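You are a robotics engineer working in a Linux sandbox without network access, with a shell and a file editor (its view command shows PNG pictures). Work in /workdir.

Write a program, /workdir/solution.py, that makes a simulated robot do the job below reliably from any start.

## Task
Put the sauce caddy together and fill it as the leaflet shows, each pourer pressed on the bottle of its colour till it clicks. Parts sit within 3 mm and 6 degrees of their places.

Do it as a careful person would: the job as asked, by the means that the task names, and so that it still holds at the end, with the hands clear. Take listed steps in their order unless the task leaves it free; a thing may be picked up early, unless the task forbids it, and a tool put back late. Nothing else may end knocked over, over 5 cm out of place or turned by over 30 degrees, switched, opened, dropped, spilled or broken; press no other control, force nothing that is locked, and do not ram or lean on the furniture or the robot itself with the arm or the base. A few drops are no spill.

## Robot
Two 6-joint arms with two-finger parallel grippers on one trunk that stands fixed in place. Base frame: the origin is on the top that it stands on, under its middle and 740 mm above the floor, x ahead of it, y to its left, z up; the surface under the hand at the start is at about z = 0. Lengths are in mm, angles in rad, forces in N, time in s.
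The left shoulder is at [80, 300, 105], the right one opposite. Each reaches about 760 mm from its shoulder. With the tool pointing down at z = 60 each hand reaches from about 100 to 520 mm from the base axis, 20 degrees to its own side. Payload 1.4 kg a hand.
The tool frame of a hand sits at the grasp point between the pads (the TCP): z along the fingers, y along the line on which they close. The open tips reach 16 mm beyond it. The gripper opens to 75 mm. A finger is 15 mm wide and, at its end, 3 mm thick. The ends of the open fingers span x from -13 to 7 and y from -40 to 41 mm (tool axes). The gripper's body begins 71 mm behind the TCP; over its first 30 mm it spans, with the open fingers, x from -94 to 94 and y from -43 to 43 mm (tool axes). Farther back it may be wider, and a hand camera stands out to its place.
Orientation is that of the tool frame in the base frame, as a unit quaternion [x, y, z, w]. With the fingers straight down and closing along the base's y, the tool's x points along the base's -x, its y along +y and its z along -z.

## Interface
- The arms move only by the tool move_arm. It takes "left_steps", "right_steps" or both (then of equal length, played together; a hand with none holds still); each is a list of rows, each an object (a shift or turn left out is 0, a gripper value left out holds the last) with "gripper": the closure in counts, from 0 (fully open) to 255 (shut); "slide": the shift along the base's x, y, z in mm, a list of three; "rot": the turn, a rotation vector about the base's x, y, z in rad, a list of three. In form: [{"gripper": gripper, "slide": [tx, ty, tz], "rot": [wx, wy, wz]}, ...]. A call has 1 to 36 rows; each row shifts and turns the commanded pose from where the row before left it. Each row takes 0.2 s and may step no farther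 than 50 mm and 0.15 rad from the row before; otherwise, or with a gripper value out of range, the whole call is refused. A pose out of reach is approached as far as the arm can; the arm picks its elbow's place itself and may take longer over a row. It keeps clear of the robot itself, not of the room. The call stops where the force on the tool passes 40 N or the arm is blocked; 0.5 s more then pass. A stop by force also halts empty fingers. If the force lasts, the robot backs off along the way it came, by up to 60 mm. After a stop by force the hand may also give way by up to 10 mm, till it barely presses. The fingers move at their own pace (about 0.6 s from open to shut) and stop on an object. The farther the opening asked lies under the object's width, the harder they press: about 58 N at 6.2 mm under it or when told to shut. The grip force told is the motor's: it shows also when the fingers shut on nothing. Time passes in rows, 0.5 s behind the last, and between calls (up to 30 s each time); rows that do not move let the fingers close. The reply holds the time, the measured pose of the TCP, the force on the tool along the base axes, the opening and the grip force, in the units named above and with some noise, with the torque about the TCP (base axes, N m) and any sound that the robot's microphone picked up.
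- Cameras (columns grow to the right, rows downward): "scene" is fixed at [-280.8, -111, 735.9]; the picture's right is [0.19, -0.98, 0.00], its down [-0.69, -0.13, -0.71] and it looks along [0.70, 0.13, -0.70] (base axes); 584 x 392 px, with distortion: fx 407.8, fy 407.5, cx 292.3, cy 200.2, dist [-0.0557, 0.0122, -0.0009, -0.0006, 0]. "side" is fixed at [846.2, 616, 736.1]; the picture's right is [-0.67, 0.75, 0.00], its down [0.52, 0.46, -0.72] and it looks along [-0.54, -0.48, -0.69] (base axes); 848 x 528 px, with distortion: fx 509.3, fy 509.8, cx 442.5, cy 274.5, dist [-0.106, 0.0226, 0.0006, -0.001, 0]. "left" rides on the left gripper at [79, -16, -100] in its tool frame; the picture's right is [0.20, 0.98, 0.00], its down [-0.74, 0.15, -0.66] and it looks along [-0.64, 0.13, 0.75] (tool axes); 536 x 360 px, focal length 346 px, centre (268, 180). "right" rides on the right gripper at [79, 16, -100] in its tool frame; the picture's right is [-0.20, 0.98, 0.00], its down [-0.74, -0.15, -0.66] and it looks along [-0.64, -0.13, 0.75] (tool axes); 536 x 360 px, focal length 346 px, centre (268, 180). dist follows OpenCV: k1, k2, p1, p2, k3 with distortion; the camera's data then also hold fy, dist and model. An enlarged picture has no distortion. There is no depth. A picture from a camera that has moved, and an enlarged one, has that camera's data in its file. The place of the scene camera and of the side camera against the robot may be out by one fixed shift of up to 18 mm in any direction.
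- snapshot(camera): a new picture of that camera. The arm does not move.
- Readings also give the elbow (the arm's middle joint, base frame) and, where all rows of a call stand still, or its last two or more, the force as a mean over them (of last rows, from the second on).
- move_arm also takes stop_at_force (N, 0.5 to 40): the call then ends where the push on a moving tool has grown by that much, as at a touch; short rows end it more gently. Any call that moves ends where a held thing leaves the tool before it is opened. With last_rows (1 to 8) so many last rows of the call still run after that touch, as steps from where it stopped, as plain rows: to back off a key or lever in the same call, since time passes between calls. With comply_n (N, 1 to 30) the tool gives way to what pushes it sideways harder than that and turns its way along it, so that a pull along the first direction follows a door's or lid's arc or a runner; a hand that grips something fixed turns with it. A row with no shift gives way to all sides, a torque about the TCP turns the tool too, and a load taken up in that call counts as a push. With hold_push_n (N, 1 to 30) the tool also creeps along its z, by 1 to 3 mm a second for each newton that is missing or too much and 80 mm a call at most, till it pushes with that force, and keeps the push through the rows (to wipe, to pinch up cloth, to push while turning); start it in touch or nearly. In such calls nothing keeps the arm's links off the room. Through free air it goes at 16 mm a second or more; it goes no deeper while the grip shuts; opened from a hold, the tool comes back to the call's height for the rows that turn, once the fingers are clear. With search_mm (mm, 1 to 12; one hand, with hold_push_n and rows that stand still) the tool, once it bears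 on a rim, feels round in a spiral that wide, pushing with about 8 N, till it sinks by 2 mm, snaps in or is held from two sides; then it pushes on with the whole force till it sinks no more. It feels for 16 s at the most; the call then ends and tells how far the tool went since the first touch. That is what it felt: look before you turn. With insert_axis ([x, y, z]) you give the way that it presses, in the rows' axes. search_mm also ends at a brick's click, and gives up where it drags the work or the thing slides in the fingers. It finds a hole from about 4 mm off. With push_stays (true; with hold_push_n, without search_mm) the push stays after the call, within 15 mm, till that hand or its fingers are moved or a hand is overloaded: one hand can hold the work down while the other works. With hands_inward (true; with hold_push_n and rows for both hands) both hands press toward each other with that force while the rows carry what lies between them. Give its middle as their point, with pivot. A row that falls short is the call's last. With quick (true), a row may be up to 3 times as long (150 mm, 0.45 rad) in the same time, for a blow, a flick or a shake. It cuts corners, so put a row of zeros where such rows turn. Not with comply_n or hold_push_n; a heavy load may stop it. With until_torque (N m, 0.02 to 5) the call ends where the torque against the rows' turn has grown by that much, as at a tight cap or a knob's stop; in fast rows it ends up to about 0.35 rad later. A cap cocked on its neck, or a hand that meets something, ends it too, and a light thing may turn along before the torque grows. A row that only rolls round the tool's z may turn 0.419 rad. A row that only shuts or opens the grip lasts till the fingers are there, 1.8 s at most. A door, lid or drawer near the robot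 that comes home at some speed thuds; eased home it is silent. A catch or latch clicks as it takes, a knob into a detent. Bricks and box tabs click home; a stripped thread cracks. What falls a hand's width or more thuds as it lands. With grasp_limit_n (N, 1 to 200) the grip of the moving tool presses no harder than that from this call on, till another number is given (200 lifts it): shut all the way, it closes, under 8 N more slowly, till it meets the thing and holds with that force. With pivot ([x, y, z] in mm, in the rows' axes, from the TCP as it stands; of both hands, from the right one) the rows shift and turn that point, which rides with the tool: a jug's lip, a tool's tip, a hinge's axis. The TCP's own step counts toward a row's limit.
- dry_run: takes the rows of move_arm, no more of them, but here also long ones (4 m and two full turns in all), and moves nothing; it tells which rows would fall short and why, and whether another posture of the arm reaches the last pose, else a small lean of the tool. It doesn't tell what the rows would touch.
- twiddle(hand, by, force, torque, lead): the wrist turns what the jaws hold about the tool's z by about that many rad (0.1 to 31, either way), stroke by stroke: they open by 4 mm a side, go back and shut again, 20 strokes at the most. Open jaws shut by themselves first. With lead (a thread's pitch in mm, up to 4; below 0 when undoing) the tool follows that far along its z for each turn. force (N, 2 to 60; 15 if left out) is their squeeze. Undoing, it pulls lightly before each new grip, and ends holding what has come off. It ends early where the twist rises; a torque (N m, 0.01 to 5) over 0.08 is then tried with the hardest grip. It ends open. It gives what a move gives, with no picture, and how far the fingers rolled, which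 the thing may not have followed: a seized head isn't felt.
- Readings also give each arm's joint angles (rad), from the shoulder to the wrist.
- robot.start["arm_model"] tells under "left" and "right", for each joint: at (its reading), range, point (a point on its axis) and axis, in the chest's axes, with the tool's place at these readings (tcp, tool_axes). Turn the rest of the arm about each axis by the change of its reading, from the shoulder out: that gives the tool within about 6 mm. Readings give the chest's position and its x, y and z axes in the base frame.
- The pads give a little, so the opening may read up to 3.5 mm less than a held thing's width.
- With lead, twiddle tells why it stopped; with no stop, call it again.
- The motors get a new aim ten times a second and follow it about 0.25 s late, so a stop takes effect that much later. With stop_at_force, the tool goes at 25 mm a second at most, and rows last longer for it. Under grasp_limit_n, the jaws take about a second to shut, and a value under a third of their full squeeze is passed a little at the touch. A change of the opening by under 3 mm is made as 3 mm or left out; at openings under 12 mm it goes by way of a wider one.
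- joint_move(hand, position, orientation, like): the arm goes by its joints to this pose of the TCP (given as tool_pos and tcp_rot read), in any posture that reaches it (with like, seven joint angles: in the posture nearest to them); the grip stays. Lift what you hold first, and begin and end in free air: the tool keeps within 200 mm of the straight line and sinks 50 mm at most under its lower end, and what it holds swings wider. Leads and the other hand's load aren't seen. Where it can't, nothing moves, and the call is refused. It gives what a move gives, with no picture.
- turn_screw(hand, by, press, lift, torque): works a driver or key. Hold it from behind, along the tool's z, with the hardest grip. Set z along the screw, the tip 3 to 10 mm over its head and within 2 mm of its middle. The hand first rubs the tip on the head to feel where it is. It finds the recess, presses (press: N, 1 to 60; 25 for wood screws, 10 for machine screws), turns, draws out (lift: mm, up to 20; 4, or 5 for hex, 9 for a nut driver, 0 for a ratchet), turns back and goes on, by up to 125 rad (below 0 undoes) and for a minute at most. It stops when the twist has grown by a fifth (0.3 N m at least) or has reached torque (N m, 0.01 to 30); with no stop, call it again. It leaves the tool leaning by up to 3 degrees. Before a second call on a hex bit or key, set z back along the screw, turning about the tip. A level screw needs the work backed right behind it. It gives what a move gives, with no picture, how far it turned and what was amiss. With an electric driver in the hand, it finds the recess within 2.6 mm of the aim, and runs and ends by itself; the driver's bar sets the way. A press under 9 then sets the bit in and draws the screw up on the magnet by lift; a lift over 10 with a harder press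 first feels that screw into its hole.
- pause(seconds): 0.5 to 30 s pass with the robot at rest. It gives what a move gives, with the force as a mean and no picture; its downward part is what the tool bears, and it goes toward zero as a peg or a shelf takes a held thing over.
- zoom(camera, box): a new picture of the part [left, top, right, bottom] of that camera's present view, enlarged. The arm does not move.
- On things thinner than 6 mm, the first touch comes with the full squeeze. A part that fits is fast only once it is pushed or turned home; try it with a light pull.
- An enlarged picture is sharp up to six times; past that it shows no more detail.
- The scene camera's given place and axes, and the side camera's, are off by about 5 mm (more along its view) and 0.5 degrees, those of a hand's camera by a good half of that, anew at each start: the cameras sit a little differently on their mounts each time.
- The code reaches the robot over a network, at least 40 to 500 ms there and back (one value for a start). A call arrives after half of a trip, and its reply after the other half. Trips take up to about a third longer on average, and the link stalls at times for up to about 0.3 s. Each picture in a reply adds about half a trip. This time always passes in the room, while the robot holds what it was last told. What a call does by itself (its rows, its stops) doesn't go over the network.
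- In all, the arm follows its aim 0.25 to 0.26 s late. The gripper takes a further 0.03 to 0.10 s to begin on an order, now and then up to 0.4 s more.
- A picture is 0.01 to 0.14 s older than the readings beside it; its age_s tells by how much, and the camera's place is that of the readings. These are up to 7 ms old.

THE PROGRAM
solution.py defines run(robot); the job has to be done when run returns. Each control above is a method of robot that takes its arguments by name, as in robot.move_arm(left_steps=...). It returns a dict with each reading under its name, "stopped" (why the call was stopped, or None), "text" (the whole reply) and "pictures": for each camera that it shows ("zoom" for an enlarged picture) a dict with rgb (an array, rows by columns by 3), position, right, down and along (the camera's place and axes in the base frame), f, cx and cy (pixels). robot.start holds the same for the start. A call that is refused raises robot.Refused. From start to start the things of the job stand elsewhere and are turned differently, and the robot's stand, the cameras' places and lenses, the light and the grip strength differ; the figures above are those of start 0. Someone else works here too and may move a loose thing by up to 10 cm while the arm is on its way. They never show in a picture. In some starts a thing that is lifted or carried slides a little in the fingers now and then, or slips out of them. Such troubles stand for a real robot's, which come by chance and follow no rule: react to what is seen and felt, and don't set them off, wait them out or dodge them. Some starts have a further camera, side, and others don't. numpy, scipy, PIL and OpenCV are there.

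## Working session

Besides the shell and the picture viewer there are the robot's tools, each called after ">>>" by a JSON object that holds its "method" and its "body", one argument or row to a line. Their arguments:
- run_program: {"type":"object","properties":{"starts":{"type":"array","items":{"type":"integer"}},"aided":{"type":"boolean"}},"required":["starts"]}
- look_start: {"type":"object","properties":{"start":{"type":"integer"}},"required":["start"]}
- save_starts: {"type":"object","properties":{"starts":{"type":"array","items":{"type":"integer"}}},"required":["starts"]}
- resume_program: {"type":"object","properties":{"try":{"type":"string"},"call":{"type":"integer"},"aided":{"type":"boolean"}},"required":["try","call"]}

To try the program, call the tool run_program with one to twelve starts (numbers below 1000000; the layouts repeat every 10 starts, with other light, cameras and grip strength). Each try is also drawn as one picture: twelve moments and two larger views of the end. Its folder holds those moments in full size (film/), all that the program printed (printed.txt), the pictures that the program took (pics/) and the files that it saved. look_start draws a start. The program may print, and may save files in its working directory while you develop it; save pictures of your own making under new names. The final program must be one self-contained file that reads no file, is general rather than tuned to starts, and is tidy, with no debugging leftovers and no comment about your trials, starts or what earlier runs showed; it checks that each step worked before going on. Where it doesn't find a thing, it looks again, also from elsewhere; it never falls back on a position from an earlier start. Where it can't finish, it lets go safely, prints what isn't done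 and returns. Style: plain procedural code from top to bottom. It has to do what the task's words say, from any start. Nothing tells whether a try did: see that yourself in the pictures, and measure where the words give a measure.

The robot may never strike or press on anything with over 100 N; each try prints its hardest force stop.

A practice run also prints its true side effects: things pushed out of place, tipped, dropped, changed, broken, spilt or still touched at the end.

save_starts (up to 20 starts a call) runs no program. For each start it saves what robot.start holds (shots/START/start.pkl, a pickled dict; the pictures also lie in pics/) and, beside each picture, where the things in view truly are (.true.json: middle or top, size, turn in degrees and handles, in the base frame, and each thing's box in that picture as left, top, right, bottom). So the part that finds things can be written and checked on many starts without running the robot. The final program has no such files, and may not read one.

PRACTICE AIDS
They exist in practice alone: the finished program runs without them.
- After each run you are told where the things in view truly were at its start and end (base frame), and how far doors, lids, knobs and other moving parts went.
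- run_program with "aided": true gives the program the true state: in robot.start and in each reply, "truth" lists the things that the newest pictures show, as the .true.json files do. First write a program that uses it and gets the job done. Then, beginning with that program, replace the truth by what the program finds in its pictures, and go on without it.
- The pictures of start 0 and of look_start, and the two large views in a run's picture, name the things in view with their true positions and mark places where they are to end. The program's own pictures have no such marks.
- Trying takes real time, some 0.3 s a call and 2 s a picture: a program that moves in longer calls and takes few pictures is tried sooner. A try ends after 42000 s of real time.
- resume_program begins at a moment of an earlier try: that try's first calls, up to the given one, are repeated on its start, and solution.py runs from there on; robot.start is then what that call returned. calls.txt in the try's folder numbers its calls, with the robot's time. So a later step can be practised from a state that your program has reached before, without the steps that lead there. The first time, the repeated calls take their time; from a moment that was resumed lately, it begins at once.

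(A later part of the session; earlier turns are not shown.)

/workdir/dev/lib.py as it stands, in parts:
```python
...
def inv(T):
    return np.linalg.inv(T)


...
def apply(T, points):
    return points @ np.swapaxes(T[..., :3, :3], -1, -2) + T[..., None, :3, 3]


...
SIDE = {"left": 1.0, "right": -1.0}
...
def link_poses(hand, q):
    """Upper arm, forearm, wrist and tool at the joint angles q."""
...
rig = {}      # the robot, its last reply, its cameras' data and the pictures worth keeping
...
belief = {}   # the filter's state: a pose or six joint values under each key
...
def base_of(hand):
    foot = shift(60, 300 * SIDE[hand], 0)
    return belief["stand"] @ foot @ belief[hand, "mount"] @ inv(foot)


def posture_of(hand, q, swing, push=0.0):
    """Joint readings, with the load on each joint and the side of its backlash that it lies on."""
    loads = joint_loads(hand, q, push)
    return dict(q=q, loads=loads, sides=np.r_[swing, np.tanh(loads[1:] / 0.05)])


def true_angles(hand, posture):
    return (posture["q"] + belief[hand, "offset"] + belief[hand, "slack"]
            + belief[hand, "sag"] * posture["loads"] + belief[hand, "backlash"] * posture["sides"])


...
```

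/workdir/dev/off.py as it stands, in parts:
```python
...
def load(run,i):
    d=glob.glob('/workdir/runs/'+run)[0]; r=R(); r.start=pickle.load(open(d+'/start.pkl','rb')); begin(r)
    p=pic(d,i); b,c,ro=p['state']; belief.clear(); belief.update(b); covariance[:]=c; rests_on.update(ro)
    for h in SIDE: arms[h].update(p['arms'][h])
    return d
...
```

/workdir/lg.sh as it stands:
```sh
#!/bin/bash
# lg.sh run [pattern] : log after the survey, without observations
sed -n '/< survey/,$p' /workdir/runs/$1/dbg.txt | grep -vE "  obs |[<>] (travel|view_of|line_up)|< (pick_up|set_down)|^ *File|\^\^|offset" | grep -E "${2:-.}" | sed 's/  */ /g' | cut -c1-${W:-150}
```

View /workdir/m.png

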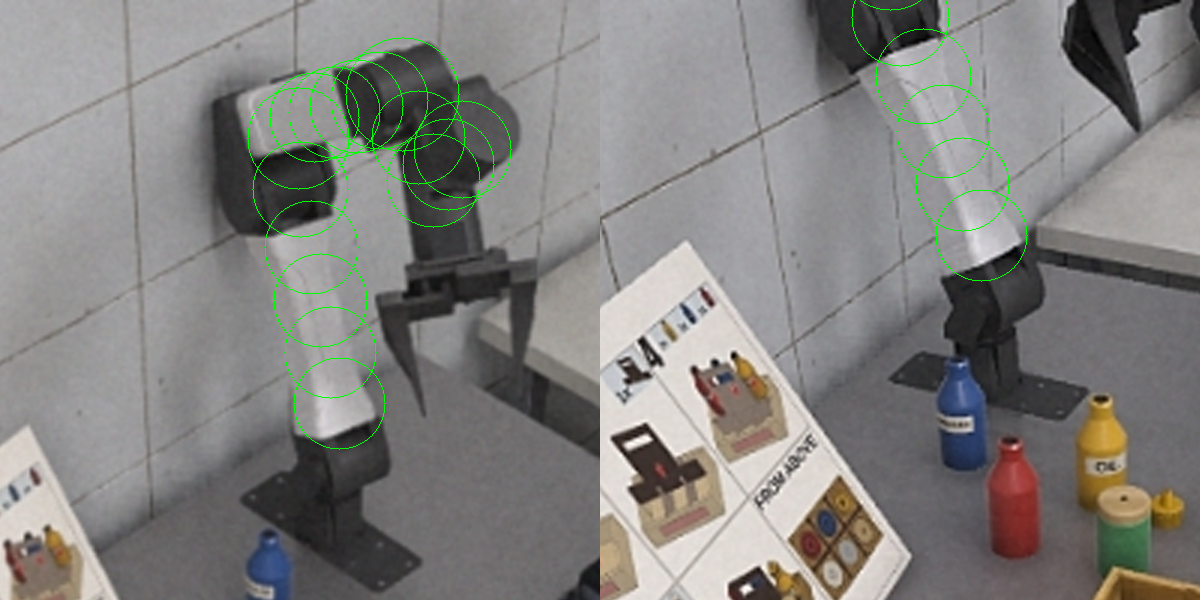

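```bash
cd /workdir/dev && cat > t32.py <<'E'
from off import *
import json,sys
ims=[]
B=eval(sys.argv[1])
for run,i,hand in [('017_start45',0,0),('017_start47',0,0),('017_start49',0,0),('017_start38',0,0),('017_start56',0,0),('017_start42',0,0),('017_start51',0,0),('015_start44',0,0),('015_start46',0,0)]:
    d=load(run,0)
    b,c,ro,eyes=pickle.load(open(d+'/end.pkl','rb')); belief.update(b)
    st=pickle.load(open(d+'/start.pkl','rb'))
    if 'side' not in rig['shots']: continue
    for hand in SIDE:
        cam='side'; sh=rig['shots'][cam]; q=np.delete(st[hand+'_joint angles'],2); ang=true_angles(hand,posture_of(hand,q,0))
        im=np.ascontiguousarray(sh['rgb'][:,:,::-1])
        K=np.array([[sh['f'],0,sh['cx']],[0,sh['f'],sh['cy']],[0,0,1]]); C=inv(rig['eyes'][cam]@belief[cam])
        up,fore,_,_=link_poses(hand,ang); F=C@base_of(hand)@fore; U=C@base_of(hand)@up
        pr=lambda P: cv2.projectPoints(P,np.zeros(3),np.zeros(3),K,np.array(sh.get('dist',np.zeros(5)),float))[0][:,0]
        c0=pr(F[None,:3,3])[0]; z=F[2,3]
        if not (20<c0[0]<im.shape[1]-20 and 20<c0[1]<im.shape[0]-20): continue
        k=1.2*z/sh['f']; M=np.array([[k,0,160-k*c0[0]],[0,k,160-k*c0[1]]]); im=cv2.warpAffine(im,M,(320,320),flags=cv2.INTER_CUBIC)
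        im=np.clip(255*(im/255.)**.6,0,255).astype('u1')
        for T,bb in ((F,B[1]),(U,B[0])):
            bb=np.array(bb,float); P=apply(T,bb[:,:3])
            for (u,v),r,p in zip(pr(P)*k+M[:,2],bb[:,3],P): cv2.circle(im,(int(u),int(v)),int(k*r*sh['f']/p[2]),(0,255,0),1)
        ims.append(im)
while len(ims)%5: ims.append(ims[0]*0)
cv2.imwrite('../m.png',np.vstack([np.hstack(ims[i:i+5]) for i in range(0,len(ims),5)]))
E
python3 t32.py "[[[0,0,210,48],[0,0,264,56]],[[-45,0,0,60],[-60,0,45,48],[-60,0,110,40]]]"
```

```text
(no output)
```

View /workdir/m.png

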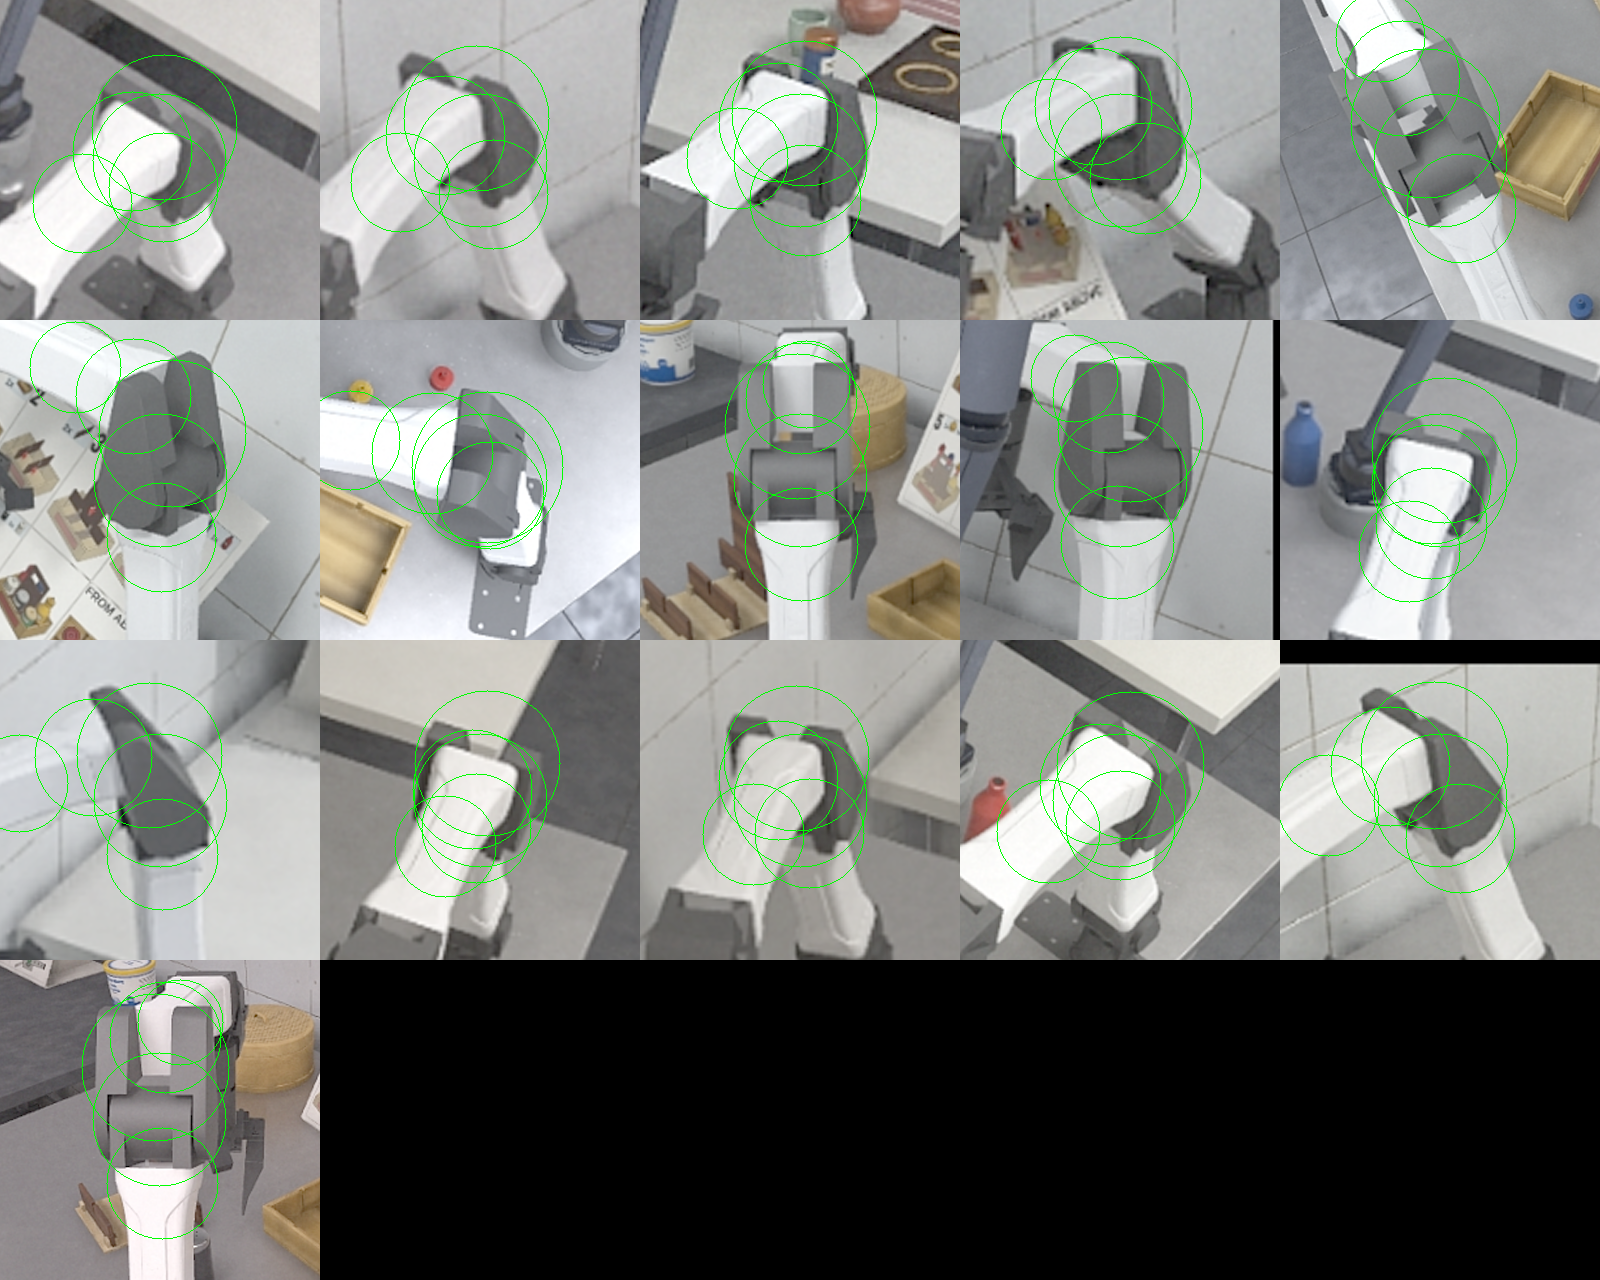

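```bash
cd /workdir && for s in 42 47 49 56 51 38; do echo == $s; ./lg.sh 017_start$s '(lined|lowered) .*pourer|plan .*pourer' | cut -c1-135; done
```

```text
== 42
 522 plan red pourer left cost 0.9 tilt 20 [ 0. 0. 19.]
 577 lined red pourer bel [ 0.3 -0.1 15. ] lean 0.1 true [ 1. 1.9 13.5] tilt 0 0 F [ 0.5 1.1 -0.3] bot [-0.1 0.7 0. ]
 578 lowered red pourer bel [-0.4 -1. 10.8] lean 0.4 true [0. 0.9 9.5] tilt 0 0 F [-2.1 1. -1.5] bot [-0.1 0.7 0. ]
 605 lined red pourer bel [-0.2 0. 15. ] lean 0.0 true [ 0. 1. 13.5] tilt 1 0 F [ 0. 0. -0.3] bot [-0. 0.3 -0.2]
 607 lowered red pourer bel [-0.2 -1. 4.9] lean 0.2 true [0. 0. 3.5] tilt 0 0 F [-1.2 1.2 0. ] bot [-0. 0.3 -0.2]
 669 plan blue pourer left cost 0.8 tilt 10 [ 0. 0. 19.]
 714 lined blue pourer bel [-0.2 -0.4 15.2] lean 0.4 true [ 1. 1. 14.5] tilt 0 0 F [ 0.9 -1.1 0.8] bot [ 0.4 1.1 -0.1]
 716 lowered blue pourer bel [ 0.7 -0.2 11.5] lean 0.7 true [ 2. 1. 10.5] tilt 0 0 F [-1.3 0.2 1. ] bot [ 0.4 1.1 -0.1]
 741 lined blue pourer bel [ 0.1 -0.1 15. ] lean 0.3 true [ 1.1 1. 14.5] tilt 1 0 F [ 0.7 -1.6 0.6] bot [ 0.5 0.9 -0.2]
 742 lowered blue pourer bel [ 0.2 -0.4 11.3] lean 0.5 true [ 1.1 1. 10.5] tilt 1 0 F [-1. 1.1 -0.3] bot [ 0.5 0.9 -0.2]
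 765 lined blue pourer bel [ 0.6 -1.2 15.4] lean 0.1 true [ 1.1 -0. 14.5] tilt 1 0 F [-0.2 0.9 1.5] bot [ 0.4 0.6 -0.3]
 770 lowered blue pourer bel [-0. -1.3 10.4] lean 0.7 true [ 1.1 -0. 9.5] tilt 0 0 F [ 2.1 -2.7 1.3] bot [ 0.4 0.6 -0.3]
 798 lined blue pourer bel [ 1. 1.5 15. ] lean 0.3 true [ 3.1 2.9 13.5] tilt 0 0 F [-0.6 2.2 -0.4] bot [ 0.5 0.2 -0.3]
 800 lowered blue pourer bel [ 1.7 2. 12.9] lean 0.7 true [ 3.1 2.9 12.5] tilt 0 0 F [-1.5 2.8 -0.5] bot [ 0.5 0.2 -0.3]
 842 lined blue pourer bel [-2.3 -0.3 15. ] lean 0.1 true [-1. -0. 14.5] tilt 1 0 F [0.2 0. 0.7] bot [ 0.6 -0. -0.4]
 844 lowered blue pourer bel [-2.3 -0.3 14.9] lean 0.1 true [-1. -0. 14.5] tilt 1 0 F [-1.5 -0.2 0.3] bot [ 0.6 -0. -0.4]
 892 lined blue pourer bel [-0. -0.1 15.3] lean 0.0 true [ 1.1 2. 13.5] tilt 0 0 F [-0.1 -0.9 -1.1] bot [ 0.4 1.1 -0.4]
 894 lowered blue pourer bel [ 0.3 0.7 12.5] lean 0.4 true [ 2.1 2. 11.5] tilt 0 0 F [-1.8 1.3 -0.5] bot [ 0.4 1.1 -0.4]
 916 lined blue pourer bel [ 0.1 0.2 14.9] lean 0.4 true [ 2.1 2. 13.5] tilt 0 0 F [-0.4 0. -1.1] bot [ 0.6 1.1 -0.4]
 917 lowered blue pourer bel [ 0.9 1.4 12.8] lean 0.4 true [ 2.1 3. 11.5] tilt 0 0 F [-2.1 2.1 -0.5] bot [ 0.6 1.1 -0.4]
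 950 lined blue pourer bel [-0. -1.2 15.1] lean 0.2 true [ 1. 0.1 13.5] tilt 0 0 F [-0.9 1.1 -1.2] bot [ 0.5 0.7 -0.4]
 952 lowered blue pourer bel [ 0. -0.8 10.5] lean 0.1 true [1. 0.1 9.5] tilt 0 0 F [-1.9 2.2 -0.3] bot [ 0.5 0.7 -0.4]
 975 lined blue pourer bel [ 1.1 1.4 15.1] lean 0.1 true [ 3. 3.1 13.5] tilt 0 0 F [-0.5 1. -0.2] bot [ 0.6 0.8 -0.4]
 977 lowered blue pourer bel [ 1.5 2.9 13.2] lean 0.2 true [ 3. 4.1 12.5] tilt 0 0 F [-1.9 1.8 0. ] bot [ 0.6 0.8 -0.4]
1009 lined blue pourer bel [-2.6 0. 14.8] lean 0.1 true [-0.9 2.1 13.5] tilt 0 0 F [ 0.7 -0.8 0.7] bot [ 0.6 1. -0.4]
1010 lowered blue pourer bel [-1.4 -0.8 5.3] lean 0.5 true [0.1 1.1 4.5] tilt 1 0 F [ 0.6 -0.4 1.2] bot [ 0.6 1. -0.4]
1077 plan yellow pourer left cost 0.9 tilt 20 [ 0. 0. 19.]
1117 lined yellow pourer bel [-0.3 -0.2 14.8] lean 0.1 true [-1. -0. 14.5] tilt 0 0 F [0.4 0.2 0.4] bot [ 0.7 0.1 -0.1]
1120 lowered yellow pourer bel [ 0.1 -0.4 4.4] lean 0.3 true [-0. -0. 3.5] tilt 0 0 F [ 0.6 -1.5 1.9] bot [ 0.7 0.1 -0.1]
== 47
 542 plan red pourer right cost 1.5 tilt 30 [ 0. 0. 19.]
 595 lined red pourer bel [-0. -0. 14.9] lean 0.4 true [ 0.9 -0.1 14.5] tilt 1 0 F [ 1.9 0.4 -0.2] bot [ 0.6 0.7 -0.2]
 596 lowered red pourer bel [-1.1 2.9 9.3] lean 1.3 true [-0.1 0.9 9.5] tilt 2 1 F [ 2.7 -0.1 5.3] bot [ 0.6 -1.3 -0.2]
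 618 lined red pourer bel [ 0.8 -1. 15.3] lean 0.5 true [ 1. 0.9 14.5] tilt 1 0 F [-2.9 -0.7 -1.3] bot [ 0.3 0.6 -0.4]
 619 lowered red pourer bel [ 0.2 -0.9 4.3] lean 0.6 true [-0. 0.9 4.5] tilt 1 0 F [-0.6 0.8 1.2] bot [ 0.3 0.6 -0.4]
 686 plan blue pourer right cost 1.5 tilt 20 [ 0. 0. 19.]
 710 lined blue pourer bel [ 0.2 0.5 15.5] lean 0.4 true [-0.1 1. 14.5] tilt 0 0 F [1.8 0.2 0.7] bot [ 0.4 0.8 -0. ]
 712 lowered blue pourer bel [-0.8 1.2 11. ] lean 0.3 true [-0.1 2. 11.5] tilt 0 0 F [-2. -1.4 -1. ] bot [ 0.4 0.8 -0. ]
 735 lined blue pourer bel [ 0.2 -0.3 15.3] lean 0.6 true [ 0.7 1.3 14.5] tilt 1 0 F [-1. -0.6 1. ] bot [ 0.4 1.8 -0.1]
 736 lowered blue pourer bel [-1.2 1. 10.4] lean 1.1 true [0.7 2.3 9.5] tilt 1 0 F [-1.1 -2. -0.2] bot [ 0.4 1.8 -0.1]
 741 lined blue pourer bel [ 0.3 -0.9 15.6] lean 0.7 true [ 0.5 1.6 14.5] tilt 1 0 F [1.4 0.7 2.2] bot [ 0.6 1.9 -0. ]
 744 lowered blue pourer bel [-1.5 0.3 10.1] lean 1.0 true [0.5 1.6 9.5] tilt 1 0 F [-0.9 -0.1 -0.4] bot [ 0.6 1.9 -0. ]
 760 lined blue pourer bel [ 1.3 1.4 14.5] lean 1.0 true [ 2.5 3.7 14.5] tilt 1 0 F [ 0.1 0.3 -0.5] bot [ 0.6 2. -0. ]
 761 lowered blue pourer bel [ 0.5 2.6 12.1] lean 1.5 true [ 2.5 3.7 12.5] tilt 2 0 F [ 0. 0.4 -0.3] bot [ 0.6 2. -0. ]
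 783 lined blue pourer bel [-3.8 -0.5 13.6] lean 1.1 true [-1.6 -0. 13.5] tilt 2 0 F [-3. -1.5 -2.1] bot [ 0.5 1.9 -0.2]
 784 lowered blue pourer bel [-2.5 -0.2 5.6] lean 1.1 true [-0.6 1. 5.5] tilt 1 0 F [-0.7 -0.6 1.4] bot [ 0.5 1.9 -0.2]
 853 plan yellow pourer left cost 1.3 tilt 20 [ 0. 0. 19.]
 891 lined yellow pourer bel [ 0. 0.1 14.5] lean 0.2 true [-0.1 -0.1 13.5] tilt 0 0 F [ 0.3 -1. -0.5] bot [0.3 0.1 0.1]
 892 lowered yellow pourer bel [0.6 0.4 4.2] lean 0.3 true [-0.1 -0.1 3.5] tilt 1 0 F [1. 0. 0.4] bot [0.3 0.1 0.1]
== 49
 664 plan red pourer left cost 0.8 tilt 20 [ 0. 0. 19.]
 704 lined red pourer bel [-0.1 -0.5 14.6] lean 0.3 true [-0.9 -1.1 14.5] tilt 0 0 F [-0.5 2. 0.4] bot [-0.3 -1. -0.3]
 705 lowered red pourer bel [-0.1 -0.3 10.3] lean 0.5 true [-0.9 -1.1 9.5] tilt 0 0 F [-0.1 1.3 0. ] bot [-0.3 -1. -0.3]
 726 lined red pourer bel [-0.2 -0.3 15.3] lean 0.2 true [-0.9 -1.1 14.5] tilt 1 0 F [ 1. -0.2 0.6] bot [-0.4 -1.1 -0.4]
 728 lowered red pourer bel [1.4 0.5 8.9] lean 0.1 true [ 0.1 -1.1 8.5] tilt 1 0 F [-0.8 0.9 -1. ] bot [-0.4 -1.1 -0.4]
 748 lined red pourer bel [ 0.3 -1.5 14.9] lean 0.3 true [ 0. -2.1 13.5] tilt 0 0 F [ 2.7 -1.9 1. ] bot [-0.2 -1. -0.4]
 750 lowered red pourer bel [ 0.2 -1. 9.9] lean 0.4 true [ 0. -1.1 9.5] tilt 0 0 F [-1.3 2.3 0.4] bot [-0.2 -1. -0.4]
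 755 lined red pourer bel [ 0.9 1.2 15.1] lean 0.3 true [ 0. 0.9 14.5] tilt 0 0 F [ 0.8 -2. 0.8] bot [-0.1 -1.1 -0.4]
 758 lowered red pourer bel [1. 0.4 9.2] lean 0.5 true [ 0. -0.1 8.5] tilt 1 0 F [-0.7 0.8 -1.5] bot [-0.1 -1.1 -0.4]
 768 lined red pourer bel [-2.6 -0.5 15.4] lean 0.1 true [-3. -1.1 14.5] tilt 0 0 F [ 0.6 -2. 1.9] bot [-0.2 -1. -0.4]
 772 lowered red pourer bel [-2.1 0.4 12.3] lean 0.4 true [-2. -0.1 11.5] tilt 1 0 F [-1.7 1.5 -0.7] bot [-0.2 -1. -0.4]
 776 lined red pourer bel [ 2.5 -1.8 15.8] lean 0.2 true [ 2. -2.1 14.5] tilt 1 0 F [-1.5 1.8 -0.3] bot [-0.2 -1. -0.5]
 780 lowered red pourer bel [ 2.2 -0.2 11.2] lean 0.2 true [ 2. -1.1 10.5] tilt 1 0 F [-2.2 1.3 -0.3] bot [-0.2 -1. -0.5]
 796 lined red pourer bel [-0.8 2.9 15. ] lean 0.1 true [-1. 1.9 14.5] tilt 0 0 F [ 0.2 -1.2 0.5] bot [-0.2 -1. -0.5]
 798 lowered red pourer bel [0.1 1.5 3.9] lean 0.4 true [ 0. -0.1 3.5] tilt 0 0 F [ 0.4 -0.8 0.7] bot [-0.2 -1. -0.5]
 858 plan blue pourer left cost 0.8 tilt 10 [ 0. 0. 19.]
 892 lined blue pourer bel [-0.3 0.2 14.5] lean 0.3 true [-1. -1.1 14.5] tilt 0 0 F [ 1.3 -0.7 0.6] bot [ 0.4 -0.9 -0.1]
 894 lowered blue pourer bel [-0.3 -1.3 9.5] lean 0.5 true [-1. -1.1 9.5] tilt 0 0 F [-0.6 0.4 -0.5] bot [ 0.4 0.1 -0.1]
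 911 lined blue pourer bel [-0.5 0.4 14.9] lean 0.2 true [-1. -1.1 14.5] tilt 1 0 F [ 2.8 -0.7 1.7] bot [ 0.2 -0.9 -0. ]
 914 lowered blue pourer bel [-0.3 0.4 4. ] lean 0.2 true [-1. -1.1 4.5] tilt 1 0 F [ 1.5 -0.3 0.1] bot [ 0.2 -0.9 -0. ]
 979 plan yellow pourer left cost 1.2 tilt 10 [ 0. 0. 19.]
1040 lined yellow pourer bel [ 1.7 -0.4 16.5] lean 0.3 true [ 1. -1.1 17.5] tilt 0 0 F [-3.4 1.7 -1.2] bot [ 0.5 0. -0.1]
1042 lowered yellow pourer bel [0.5 0.8 4.8] lean 0.1 true [-0. -0.1 4.5] tilt 0 0 F [ 0.7 -0.9 1.2] bot [ 0.5 0. -0.1]
== 56
 477 plan red pourer left cost 0.9 tilt 10 [ 0. 0. 19.]
 520 lined red pourer bel [-0.2 -0.2 15. ] lean 0.3 true [ 3. 0.9 13.5] tilt 0 0 F [ 1.5 -0.9 -0.1] bot [ 0.1 -0.1 -0.2]
 522 lowered red pourer bel [ 0.4 0.5 12.4] lean 0.9 true [ 2. 0.9 11.5] tilt 0 0 F [ 1.2 -0.7 1.6] bot [ 0.1 -0.1 -0.2]
 539 lined red pourer bel [-0.2 0.3 14.6] lean 0.1 true [ 1.1 -0.1 12.5] tilt 1 0 F [ 0.3 -0.8 -0.2] bot [ 0.1 0. -0.3]
 540 lowered red pourer bel [-0.4 0.3 11.7] lean 0.5 true [ 1.1 -0.1 10.5] tilt 1 0 F [-1.7 1. -0.8] bot [ 1.1 0. -0.3]
 558 lined red pourer bel [ 0.1 -1.8 14.6] lean 0.4 true [ 2.1 -2.1 13.5] tilt 1 0 F [ 0.2 -0.6 -0.4] bot [ 1.1 0. -0.4]
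 559 lowered red pourer bel [ 0.6 0.2 12.1] lean 0.4 true [ 2.1 -0.1 10.5] tilt 1 0 F [-1.5 0.4 0.1] bot [ 1.1 0. -0.4]
 573 lined red pourer bel [ 1.1 1.7 15.2] lean 0.1 true [ 3.1 1.9 13.5] tilt 0 0 F [ 0.4 -0.5 0.7] bot [ 1.1 0. -0.5]
 574 lowered red pourer bel [ 1.5 2.7 13.7] lean 0.6 true [ 3.1 2.9 12.5] tilt 1 0 F [-1.3 1.4 0.2] bot [ 1.1 0. -0.5]
 589 lined red pourer bel [-2.5 -0.3 15. ] lean 0.3 true [-0.9 -0.1 13.5] tilt 1 0 F [-0.3 0.3 -0.4] bot [ 0.9 0. -0.6]
 590 lowered red pourer bel [-1.9 0.2 4.7] lean 0.3 true [ 0.1 -0.1 2.5] tilt 1 0 F [ 0.4 -1.2 0.4] bot [ 0.9 0. -0.6]
 641 plan blue pourer left cost 0.8 tilt 10 [ 0. 0. 19.]
 672 lined blue pourer bel [ 0.3 -0.3 15.3] lean 0.1 true [ 1.1 0. 14.5] tilt 0 0 F [1. 0.5 0.1] bot [-0. 0.5 -0.1]
 674 lowered blue pourer bel [ 0.4 1.7 11.1] lean 0.4 true [ 2.1 2. 10.5] tilt 3 0 F [-1.8 0.7 -1. ] bot [-0. 0.5 -0.1]
 692 lined blue pourer bel [-0.3 0.1 14.9] lean 0.1 true [ 1.1 1.1 14.5] tilt 1 0 F [ 0.6 -0.3 0.3] bot [-0.2 0.5 -0.1]
 693 lowered blue pourer bel [ 0.9 1.1 10.8] lean 0.6 true [ 2.1 1.1 10.5] tilt 3 0 F [-1.9 0.5 -0.8] bot [-0.2 0.5 -0.1]
 704 lined blue pourer bel [ 0.4 -1.3 15.5] lean 0.2 true [ 2.1 0.1 14.5] tilt 1 0 F [ 0.3 -1.3 -0.2] bot [-0.1 0.4 -0.1]
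 705 lowered blue pourer bel [ 0.8 1.1 10.4] lean 0.8 true [2.1 1.1 9.5] tilt 0 0 F [-0.2 0.1 0.2] bot [-0.1 0.4 -0.1]
 717 lined blue pourer bel [ 1.3 2.1 15. ] lean 0.4 true [ 3.1 3.1 14.5] tilt 0 0 F [-0.7 0.3 -0.3] bot [-0.1 0.5 -0. ]
 719 lowered blue pourer bel [ 2.2 2.5 12.9] lean 0.5 true [ 3.1 2.1 12.5] tilt 1 0 F [-1.5 1.4 -0.6] bot [-0.1 0.5 -0. ]
 731 lined blue pourer bel [-2.7 -0.5 14.8] lean 0.1 true [-1. 0.1 13.5] tilt 0 0 F [ 1.4 -0.6 -0.1] bot [ 0.4 0.6 -0.1]
 732 lowered blue pourer bel [-2.5 -0.1 4.9] lean 0.2 true [0. 1.1 3.5] tilt 1 0 F [ 0.2 -0.3 0.2] bot [ 0.4 0.6 -0.1]
 792 plan yellow pourer left cost 1.4 tilt 30 [ 0. 0. 19.]
 814 lined yellow pourer bel [ 0.1 0.3 14.4] lean 0.3 true [ 0.1 -0.1 13.5] tilt 1 0 F [ 0.9 -0.9 0.3] bot [ 0.4 0.4 -0.2]
 816 lowered yellow pourer bel [ 0.2 -0.3 4.8] lean 0.4 true [ 0.1 -0.1 3.5] tilt 1 0 F [-0.1 0.5 0.9] bot [ 0.4 0.4 -0.2]
== 51
 563 plan red pourer right cost 1.0 tilt 20 [ 0. 0. 19.]
 590 lined red pourer bel [-0.3 0.1 15.9] lean 0.4 true [-0. -0.1 15.5] tilt 0 0 F [-0.3 -0.7 -1.3] bot [ 0.4 -0.5 -0.1]
 592 lowered red pourer bel [-0.3 0.2 4.6] lean 0.4 true [-0. -0.1 4.5] tilt 0 0 F [ 0.3 -0.1 0.7] bot [ 0.4 -0.5 -0.1]
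 612 plan blue pourer left cost 1.9 tilt 40 [ 0. 0. 19.]
 653 lined blue pourer bel [ 0.1 0.4 14.8] lean 0.2 true [ 1. -1.1 13.5] tilt 1 0 F [ 1.4 -1.5 0.7] bot [ 0.2 0.1 -0.1]
 654 lowered blue pourer bel [-0.4 0.9 4.2] lean 0.2 true [ 0. -0.1 3.5] tilt 1 0 F [-0.7 0.2 0.4] bot [ 0.2 0.1 -0.1]
 706 plan yellow pourer right cost 0.9 tilt 20 [ 0. 0. 19.]
 746 lined yellow pourer bel [-0. -0.1 14.9] lean 0.1 true [ 1. 1. 13.5] tilt 1 0 F [1.4 1. 0.8] bot [-0.2 0.2 -0.1]
 747 lowered yellow pourer bel [-0.9 0.6 3.4] lean 0.2 true [-0. 1. 2.5] tilt 1 0 F [ 2.4 0.2 -0.2] bot [-0.2 0.2 -0.1]
== 38
 537 plan red pourer left cost 0.9 tilt 10 [ 0. 0. 19.]
 572 lined red pourer bel [ 0.3 0.4 15. ] lean 0.3 true [-0.1 -1.2 15.5] tilt 0 0 F [-0.9 -0.6 -0.1] bot [-0.2 -1.3 -0.1]
 576 lowered red pourer bel [0.2 0. 4.4] lean 0.2 true [-0.1 -1.2 4.5] tilt 0 0 F [0. 0.3 1.3] bot [-0.2 -1.3 -0.1]
 592 plan blue pourer left cost 1.4 tilt 20 [ 0. 0. 19.]
 637 lined blue pourer bel [-0.1 -0.1 14.6] lean 0.3 true [ 0.9 -0.3 14.5] tilt 1 0 F [0.6 0. 0.8] bot [ 0.8 -0.3 -0.2]
 638 lowered blue pourer bel [-0.3 -0. 3.3] lean 0.2 true [ 0.9 -0.3 3.5] tilt 0 0 F [1.1 0.2 1. ] bot [ 0.8 -0.3 -0.2]
 660 plan yellow pourer left cost 0.6 tilt 10 [ 0. 0. 19.]
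 692 lined yellow pourer bel [-0.2 0.4 14.4] lean 0.5 true [-0.2 0.7 13.5] tilt 1 0 F [-0.2 0.7 -1.2] bot [ 0.7 -0.7 -0.3]
 695 lowered yellow pourer bel [-0.6 0.1 4. ] lean 0.4 true [-0.2 -0.3 2.5] tilt 1 0 F [1. 0.1 1.4] bot [ 0.7 -0.7 -0.3]
```

```bash
cd /workdir && cat dev/crop.py; awk '$1>=500 && $1<=521' runs/017_start56/dbg.txt | grep -E 'obs.*red|lined' | cut -c1-160
```

```text
# crop.py run name ids... : enlarged crops round the fitted outline of one thing (bare | marked)
import sys,pickle,cv2,numpy as np,glob
d=glob.glob('/workdir/runs/'+sys.argv[1])[0]; name=sys.argv[2]; M=[]
f=open(d+'/marks.pkl','rb')
try:
    while True: M.append(pickle.load(f))
except Exception: pass
ims=[]; S=400 if len(sys.argv)<=11 else 270
for i in map(int,sys.argv[3:]):
    p=pickle.load(open(d+'/p%03d.pkl'%i,'rb')); im=cv2.imdecode(p['rgb'],1); im=np.clip(255*(im/255.)**.75,0,255).astype('u1')
    ms={m[1]:m for m in M if m[0]==i}; px=ms[name][3] if name in ms else np.array([[0,0],im.shape[1::-1]]); c=(px.min(0)+px.max(0))/2; r=max(25,(1.1 if name in ms else 1)*abs(px-c).max()*(1.5 if 'pourer' in name else 1.1)); k=S/2/r
    im=cv2.warpAffine(im,np.array([[k,0,S/2-k*c[0]],[0,k,S/2-k*c[1]]]),(S,S),flags=cv2.INTER_CUBIC)
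    for n,m in ms.items():
        for u,v in (m[3]-c)*k+S/2: cv2.circle(im,(int(round(u)),int(round(v))),1,((0,255,0) if n==name else (255,255,0)) if m[2] else (255,0,255),-1)
    cv2.putText(im,'%d %s'%(i,p['camera']),(3,14),0,.5,(0,255,255)); ims.append(im)
n=min(len(ims),1620//S)
while len(ims)%n: ims.append(ims[0]*0)
cv2.imwrite('/workdir/m.png',np.vstack([np.hstack(ims[i:i+n]) for i in range(0,len(ims),n)]))
 507   obs 160 side red bottle OK sup 0.82 d2 2 n 116 step [ 1.6 -1.6  1.   0.  -0.  -0. ] sig [3.2 4.2 3.5]
 507   obs 158 left red bottle OK sup 0.77 d2 3 n 131 step [ 0.3 -0.5 -0.6 -0.2 -0.1 -0. ] sig [0.9 0.9 1.1]
 507   obs 159 scene red bottle OK sup 0.83 d2 6 n 66 step [ 2.4  1.3 -2.1  0.  -0.   0. ] sig [6.2 1.8 3.8]
 507   obs 158 left red pourer OK sup 0.86 d2 5 n 90 step [ 1.4 -0.1  1.3 -0.   0.3  0. ] sig [1.1 0.6 1.6]
 507   obs 159 scene red pourer OK sup 0.83 d2 2 n 60 step [ 4.3  2.1 -1.9  0.  -0.1 -0. ] sig [15.4  7.2  9.1]
 510   obs 163 side red bottle OK sup 0.83 d2 2 n 95 step [ 2.4 -3.1  2.5  0.  -0.  -0. ] sig [3.2 4.2 3.6]
 510   obs 161 left red bottle OK sup 0.86 d2 3 n 52 step [-0.7 -0.   0.9 -0.   0.   0. ] sig [0.6 0.6 1.3]
 510   obs 162 scene red bottle OK sup 0.84 d2 3 n 50 step [ 3.3  1.1 -2.4 -0.  -0.   0. ] sig [6.4 1.9 4. ]
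 510   obs 161 left red pourer OK sup 0.83 d2 1 n 90 step [ 0.  -0.1  0.1 -0.1  0.1 -0. ] sig [0.7 0.4 1.4]
 510   obs 162 scene red pourer OK sup 0.81 d2 2 n 44 step [ 3.4  1.6 -1.5  0.  -0.1 -0. ] sig [16.7  8.1 10.1]
 512   obs 166 side red bottle OK sup 0.84 d2 2 n 94 step [ 2.3 -2.9  2.4  0.  -0.  -0. ] sig [3.2 4.2 3.6]
 512   obs 164 left red bottle OK sup 0.85 d2 2 n 52 step [-0.5  0.   0.6 -0.  -0.   0. ] sig [0.6 0.4 1.3]
 512   obs 165 scene red bottle OK sup 0.83 d2 2 n 50 step [ 2.8  1.  -2.1  0.  -0.   0. ] sig [6.4 1.9 4. ]
 512   obs 164 left red pourer OK sup 0.84 d2 1 n 91 step [-0.2 -0.1  0.2 -0.1  0.1 -0. ] sig [0.7 0.4 1.3]
 512   obs 165 scene red pourer OK sup 0.81 d2 1 n 44 step [ 4.6  2.3 -2.5  0.  -0.  -0. ] sig [16.7  8.1 10.1]
 517   obs 169 side red bottle OK sup 0.84 d2 2 n 93 step [ 2.4 -2.9  2.5  0.  -0.  -0. ] sig [3.2 4.2 3.7]
 517   obs 167 left red bottle OK sup 0.83 d2 1 n 52 step [-0.2  0.1  0.6  0.  -0.   0. ] sig [0.6 0.4 1.3]
 517   obs 168 scene red bottle OK sup 0.82 d2 2 n 49 step [ 2.2  0.7 -1.5  0.   0.   0. ] sig [6.4 1.9 4. ]
 517   obs 167 left red pourer OK sup 0.85 d2 2 n 91 step [-0.  -0.1 -0.  -0.1  0.1 -0. ] sig [0.7 0.4 1.3]
 517   obs 168 scene red pourer OK sup 0.80 d2 1 n 43 step [ 4.8  2.5 -3.2 -0.  -0.   0. ] sig [16.6  8.  10.1]
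 520 lined red pourer bel [-0.2 -0.2 15. ] lean 0.3 true [ 3.   0.9 13.5] tilt 0 0 F [ 1.5 -0.9 -0.1] bot [ 0.1 -0.1 -0.2]
```

```bash
cd /workdir && python3 dev/crop.py 017_start56 "red bottle" 158 159 160 167 168 169 && cp m.png m1.png && python3 dev/crop.py 017_start56 "red pourer" 158 159 167 168 && python3 -c "
import cv2,numpy as np
a=cv2.imread('m1.png');b=cv2.imread('m.png');cv2.imwrite('m.png',np.vstack([a,b]))"
```

```text
(no output)
```

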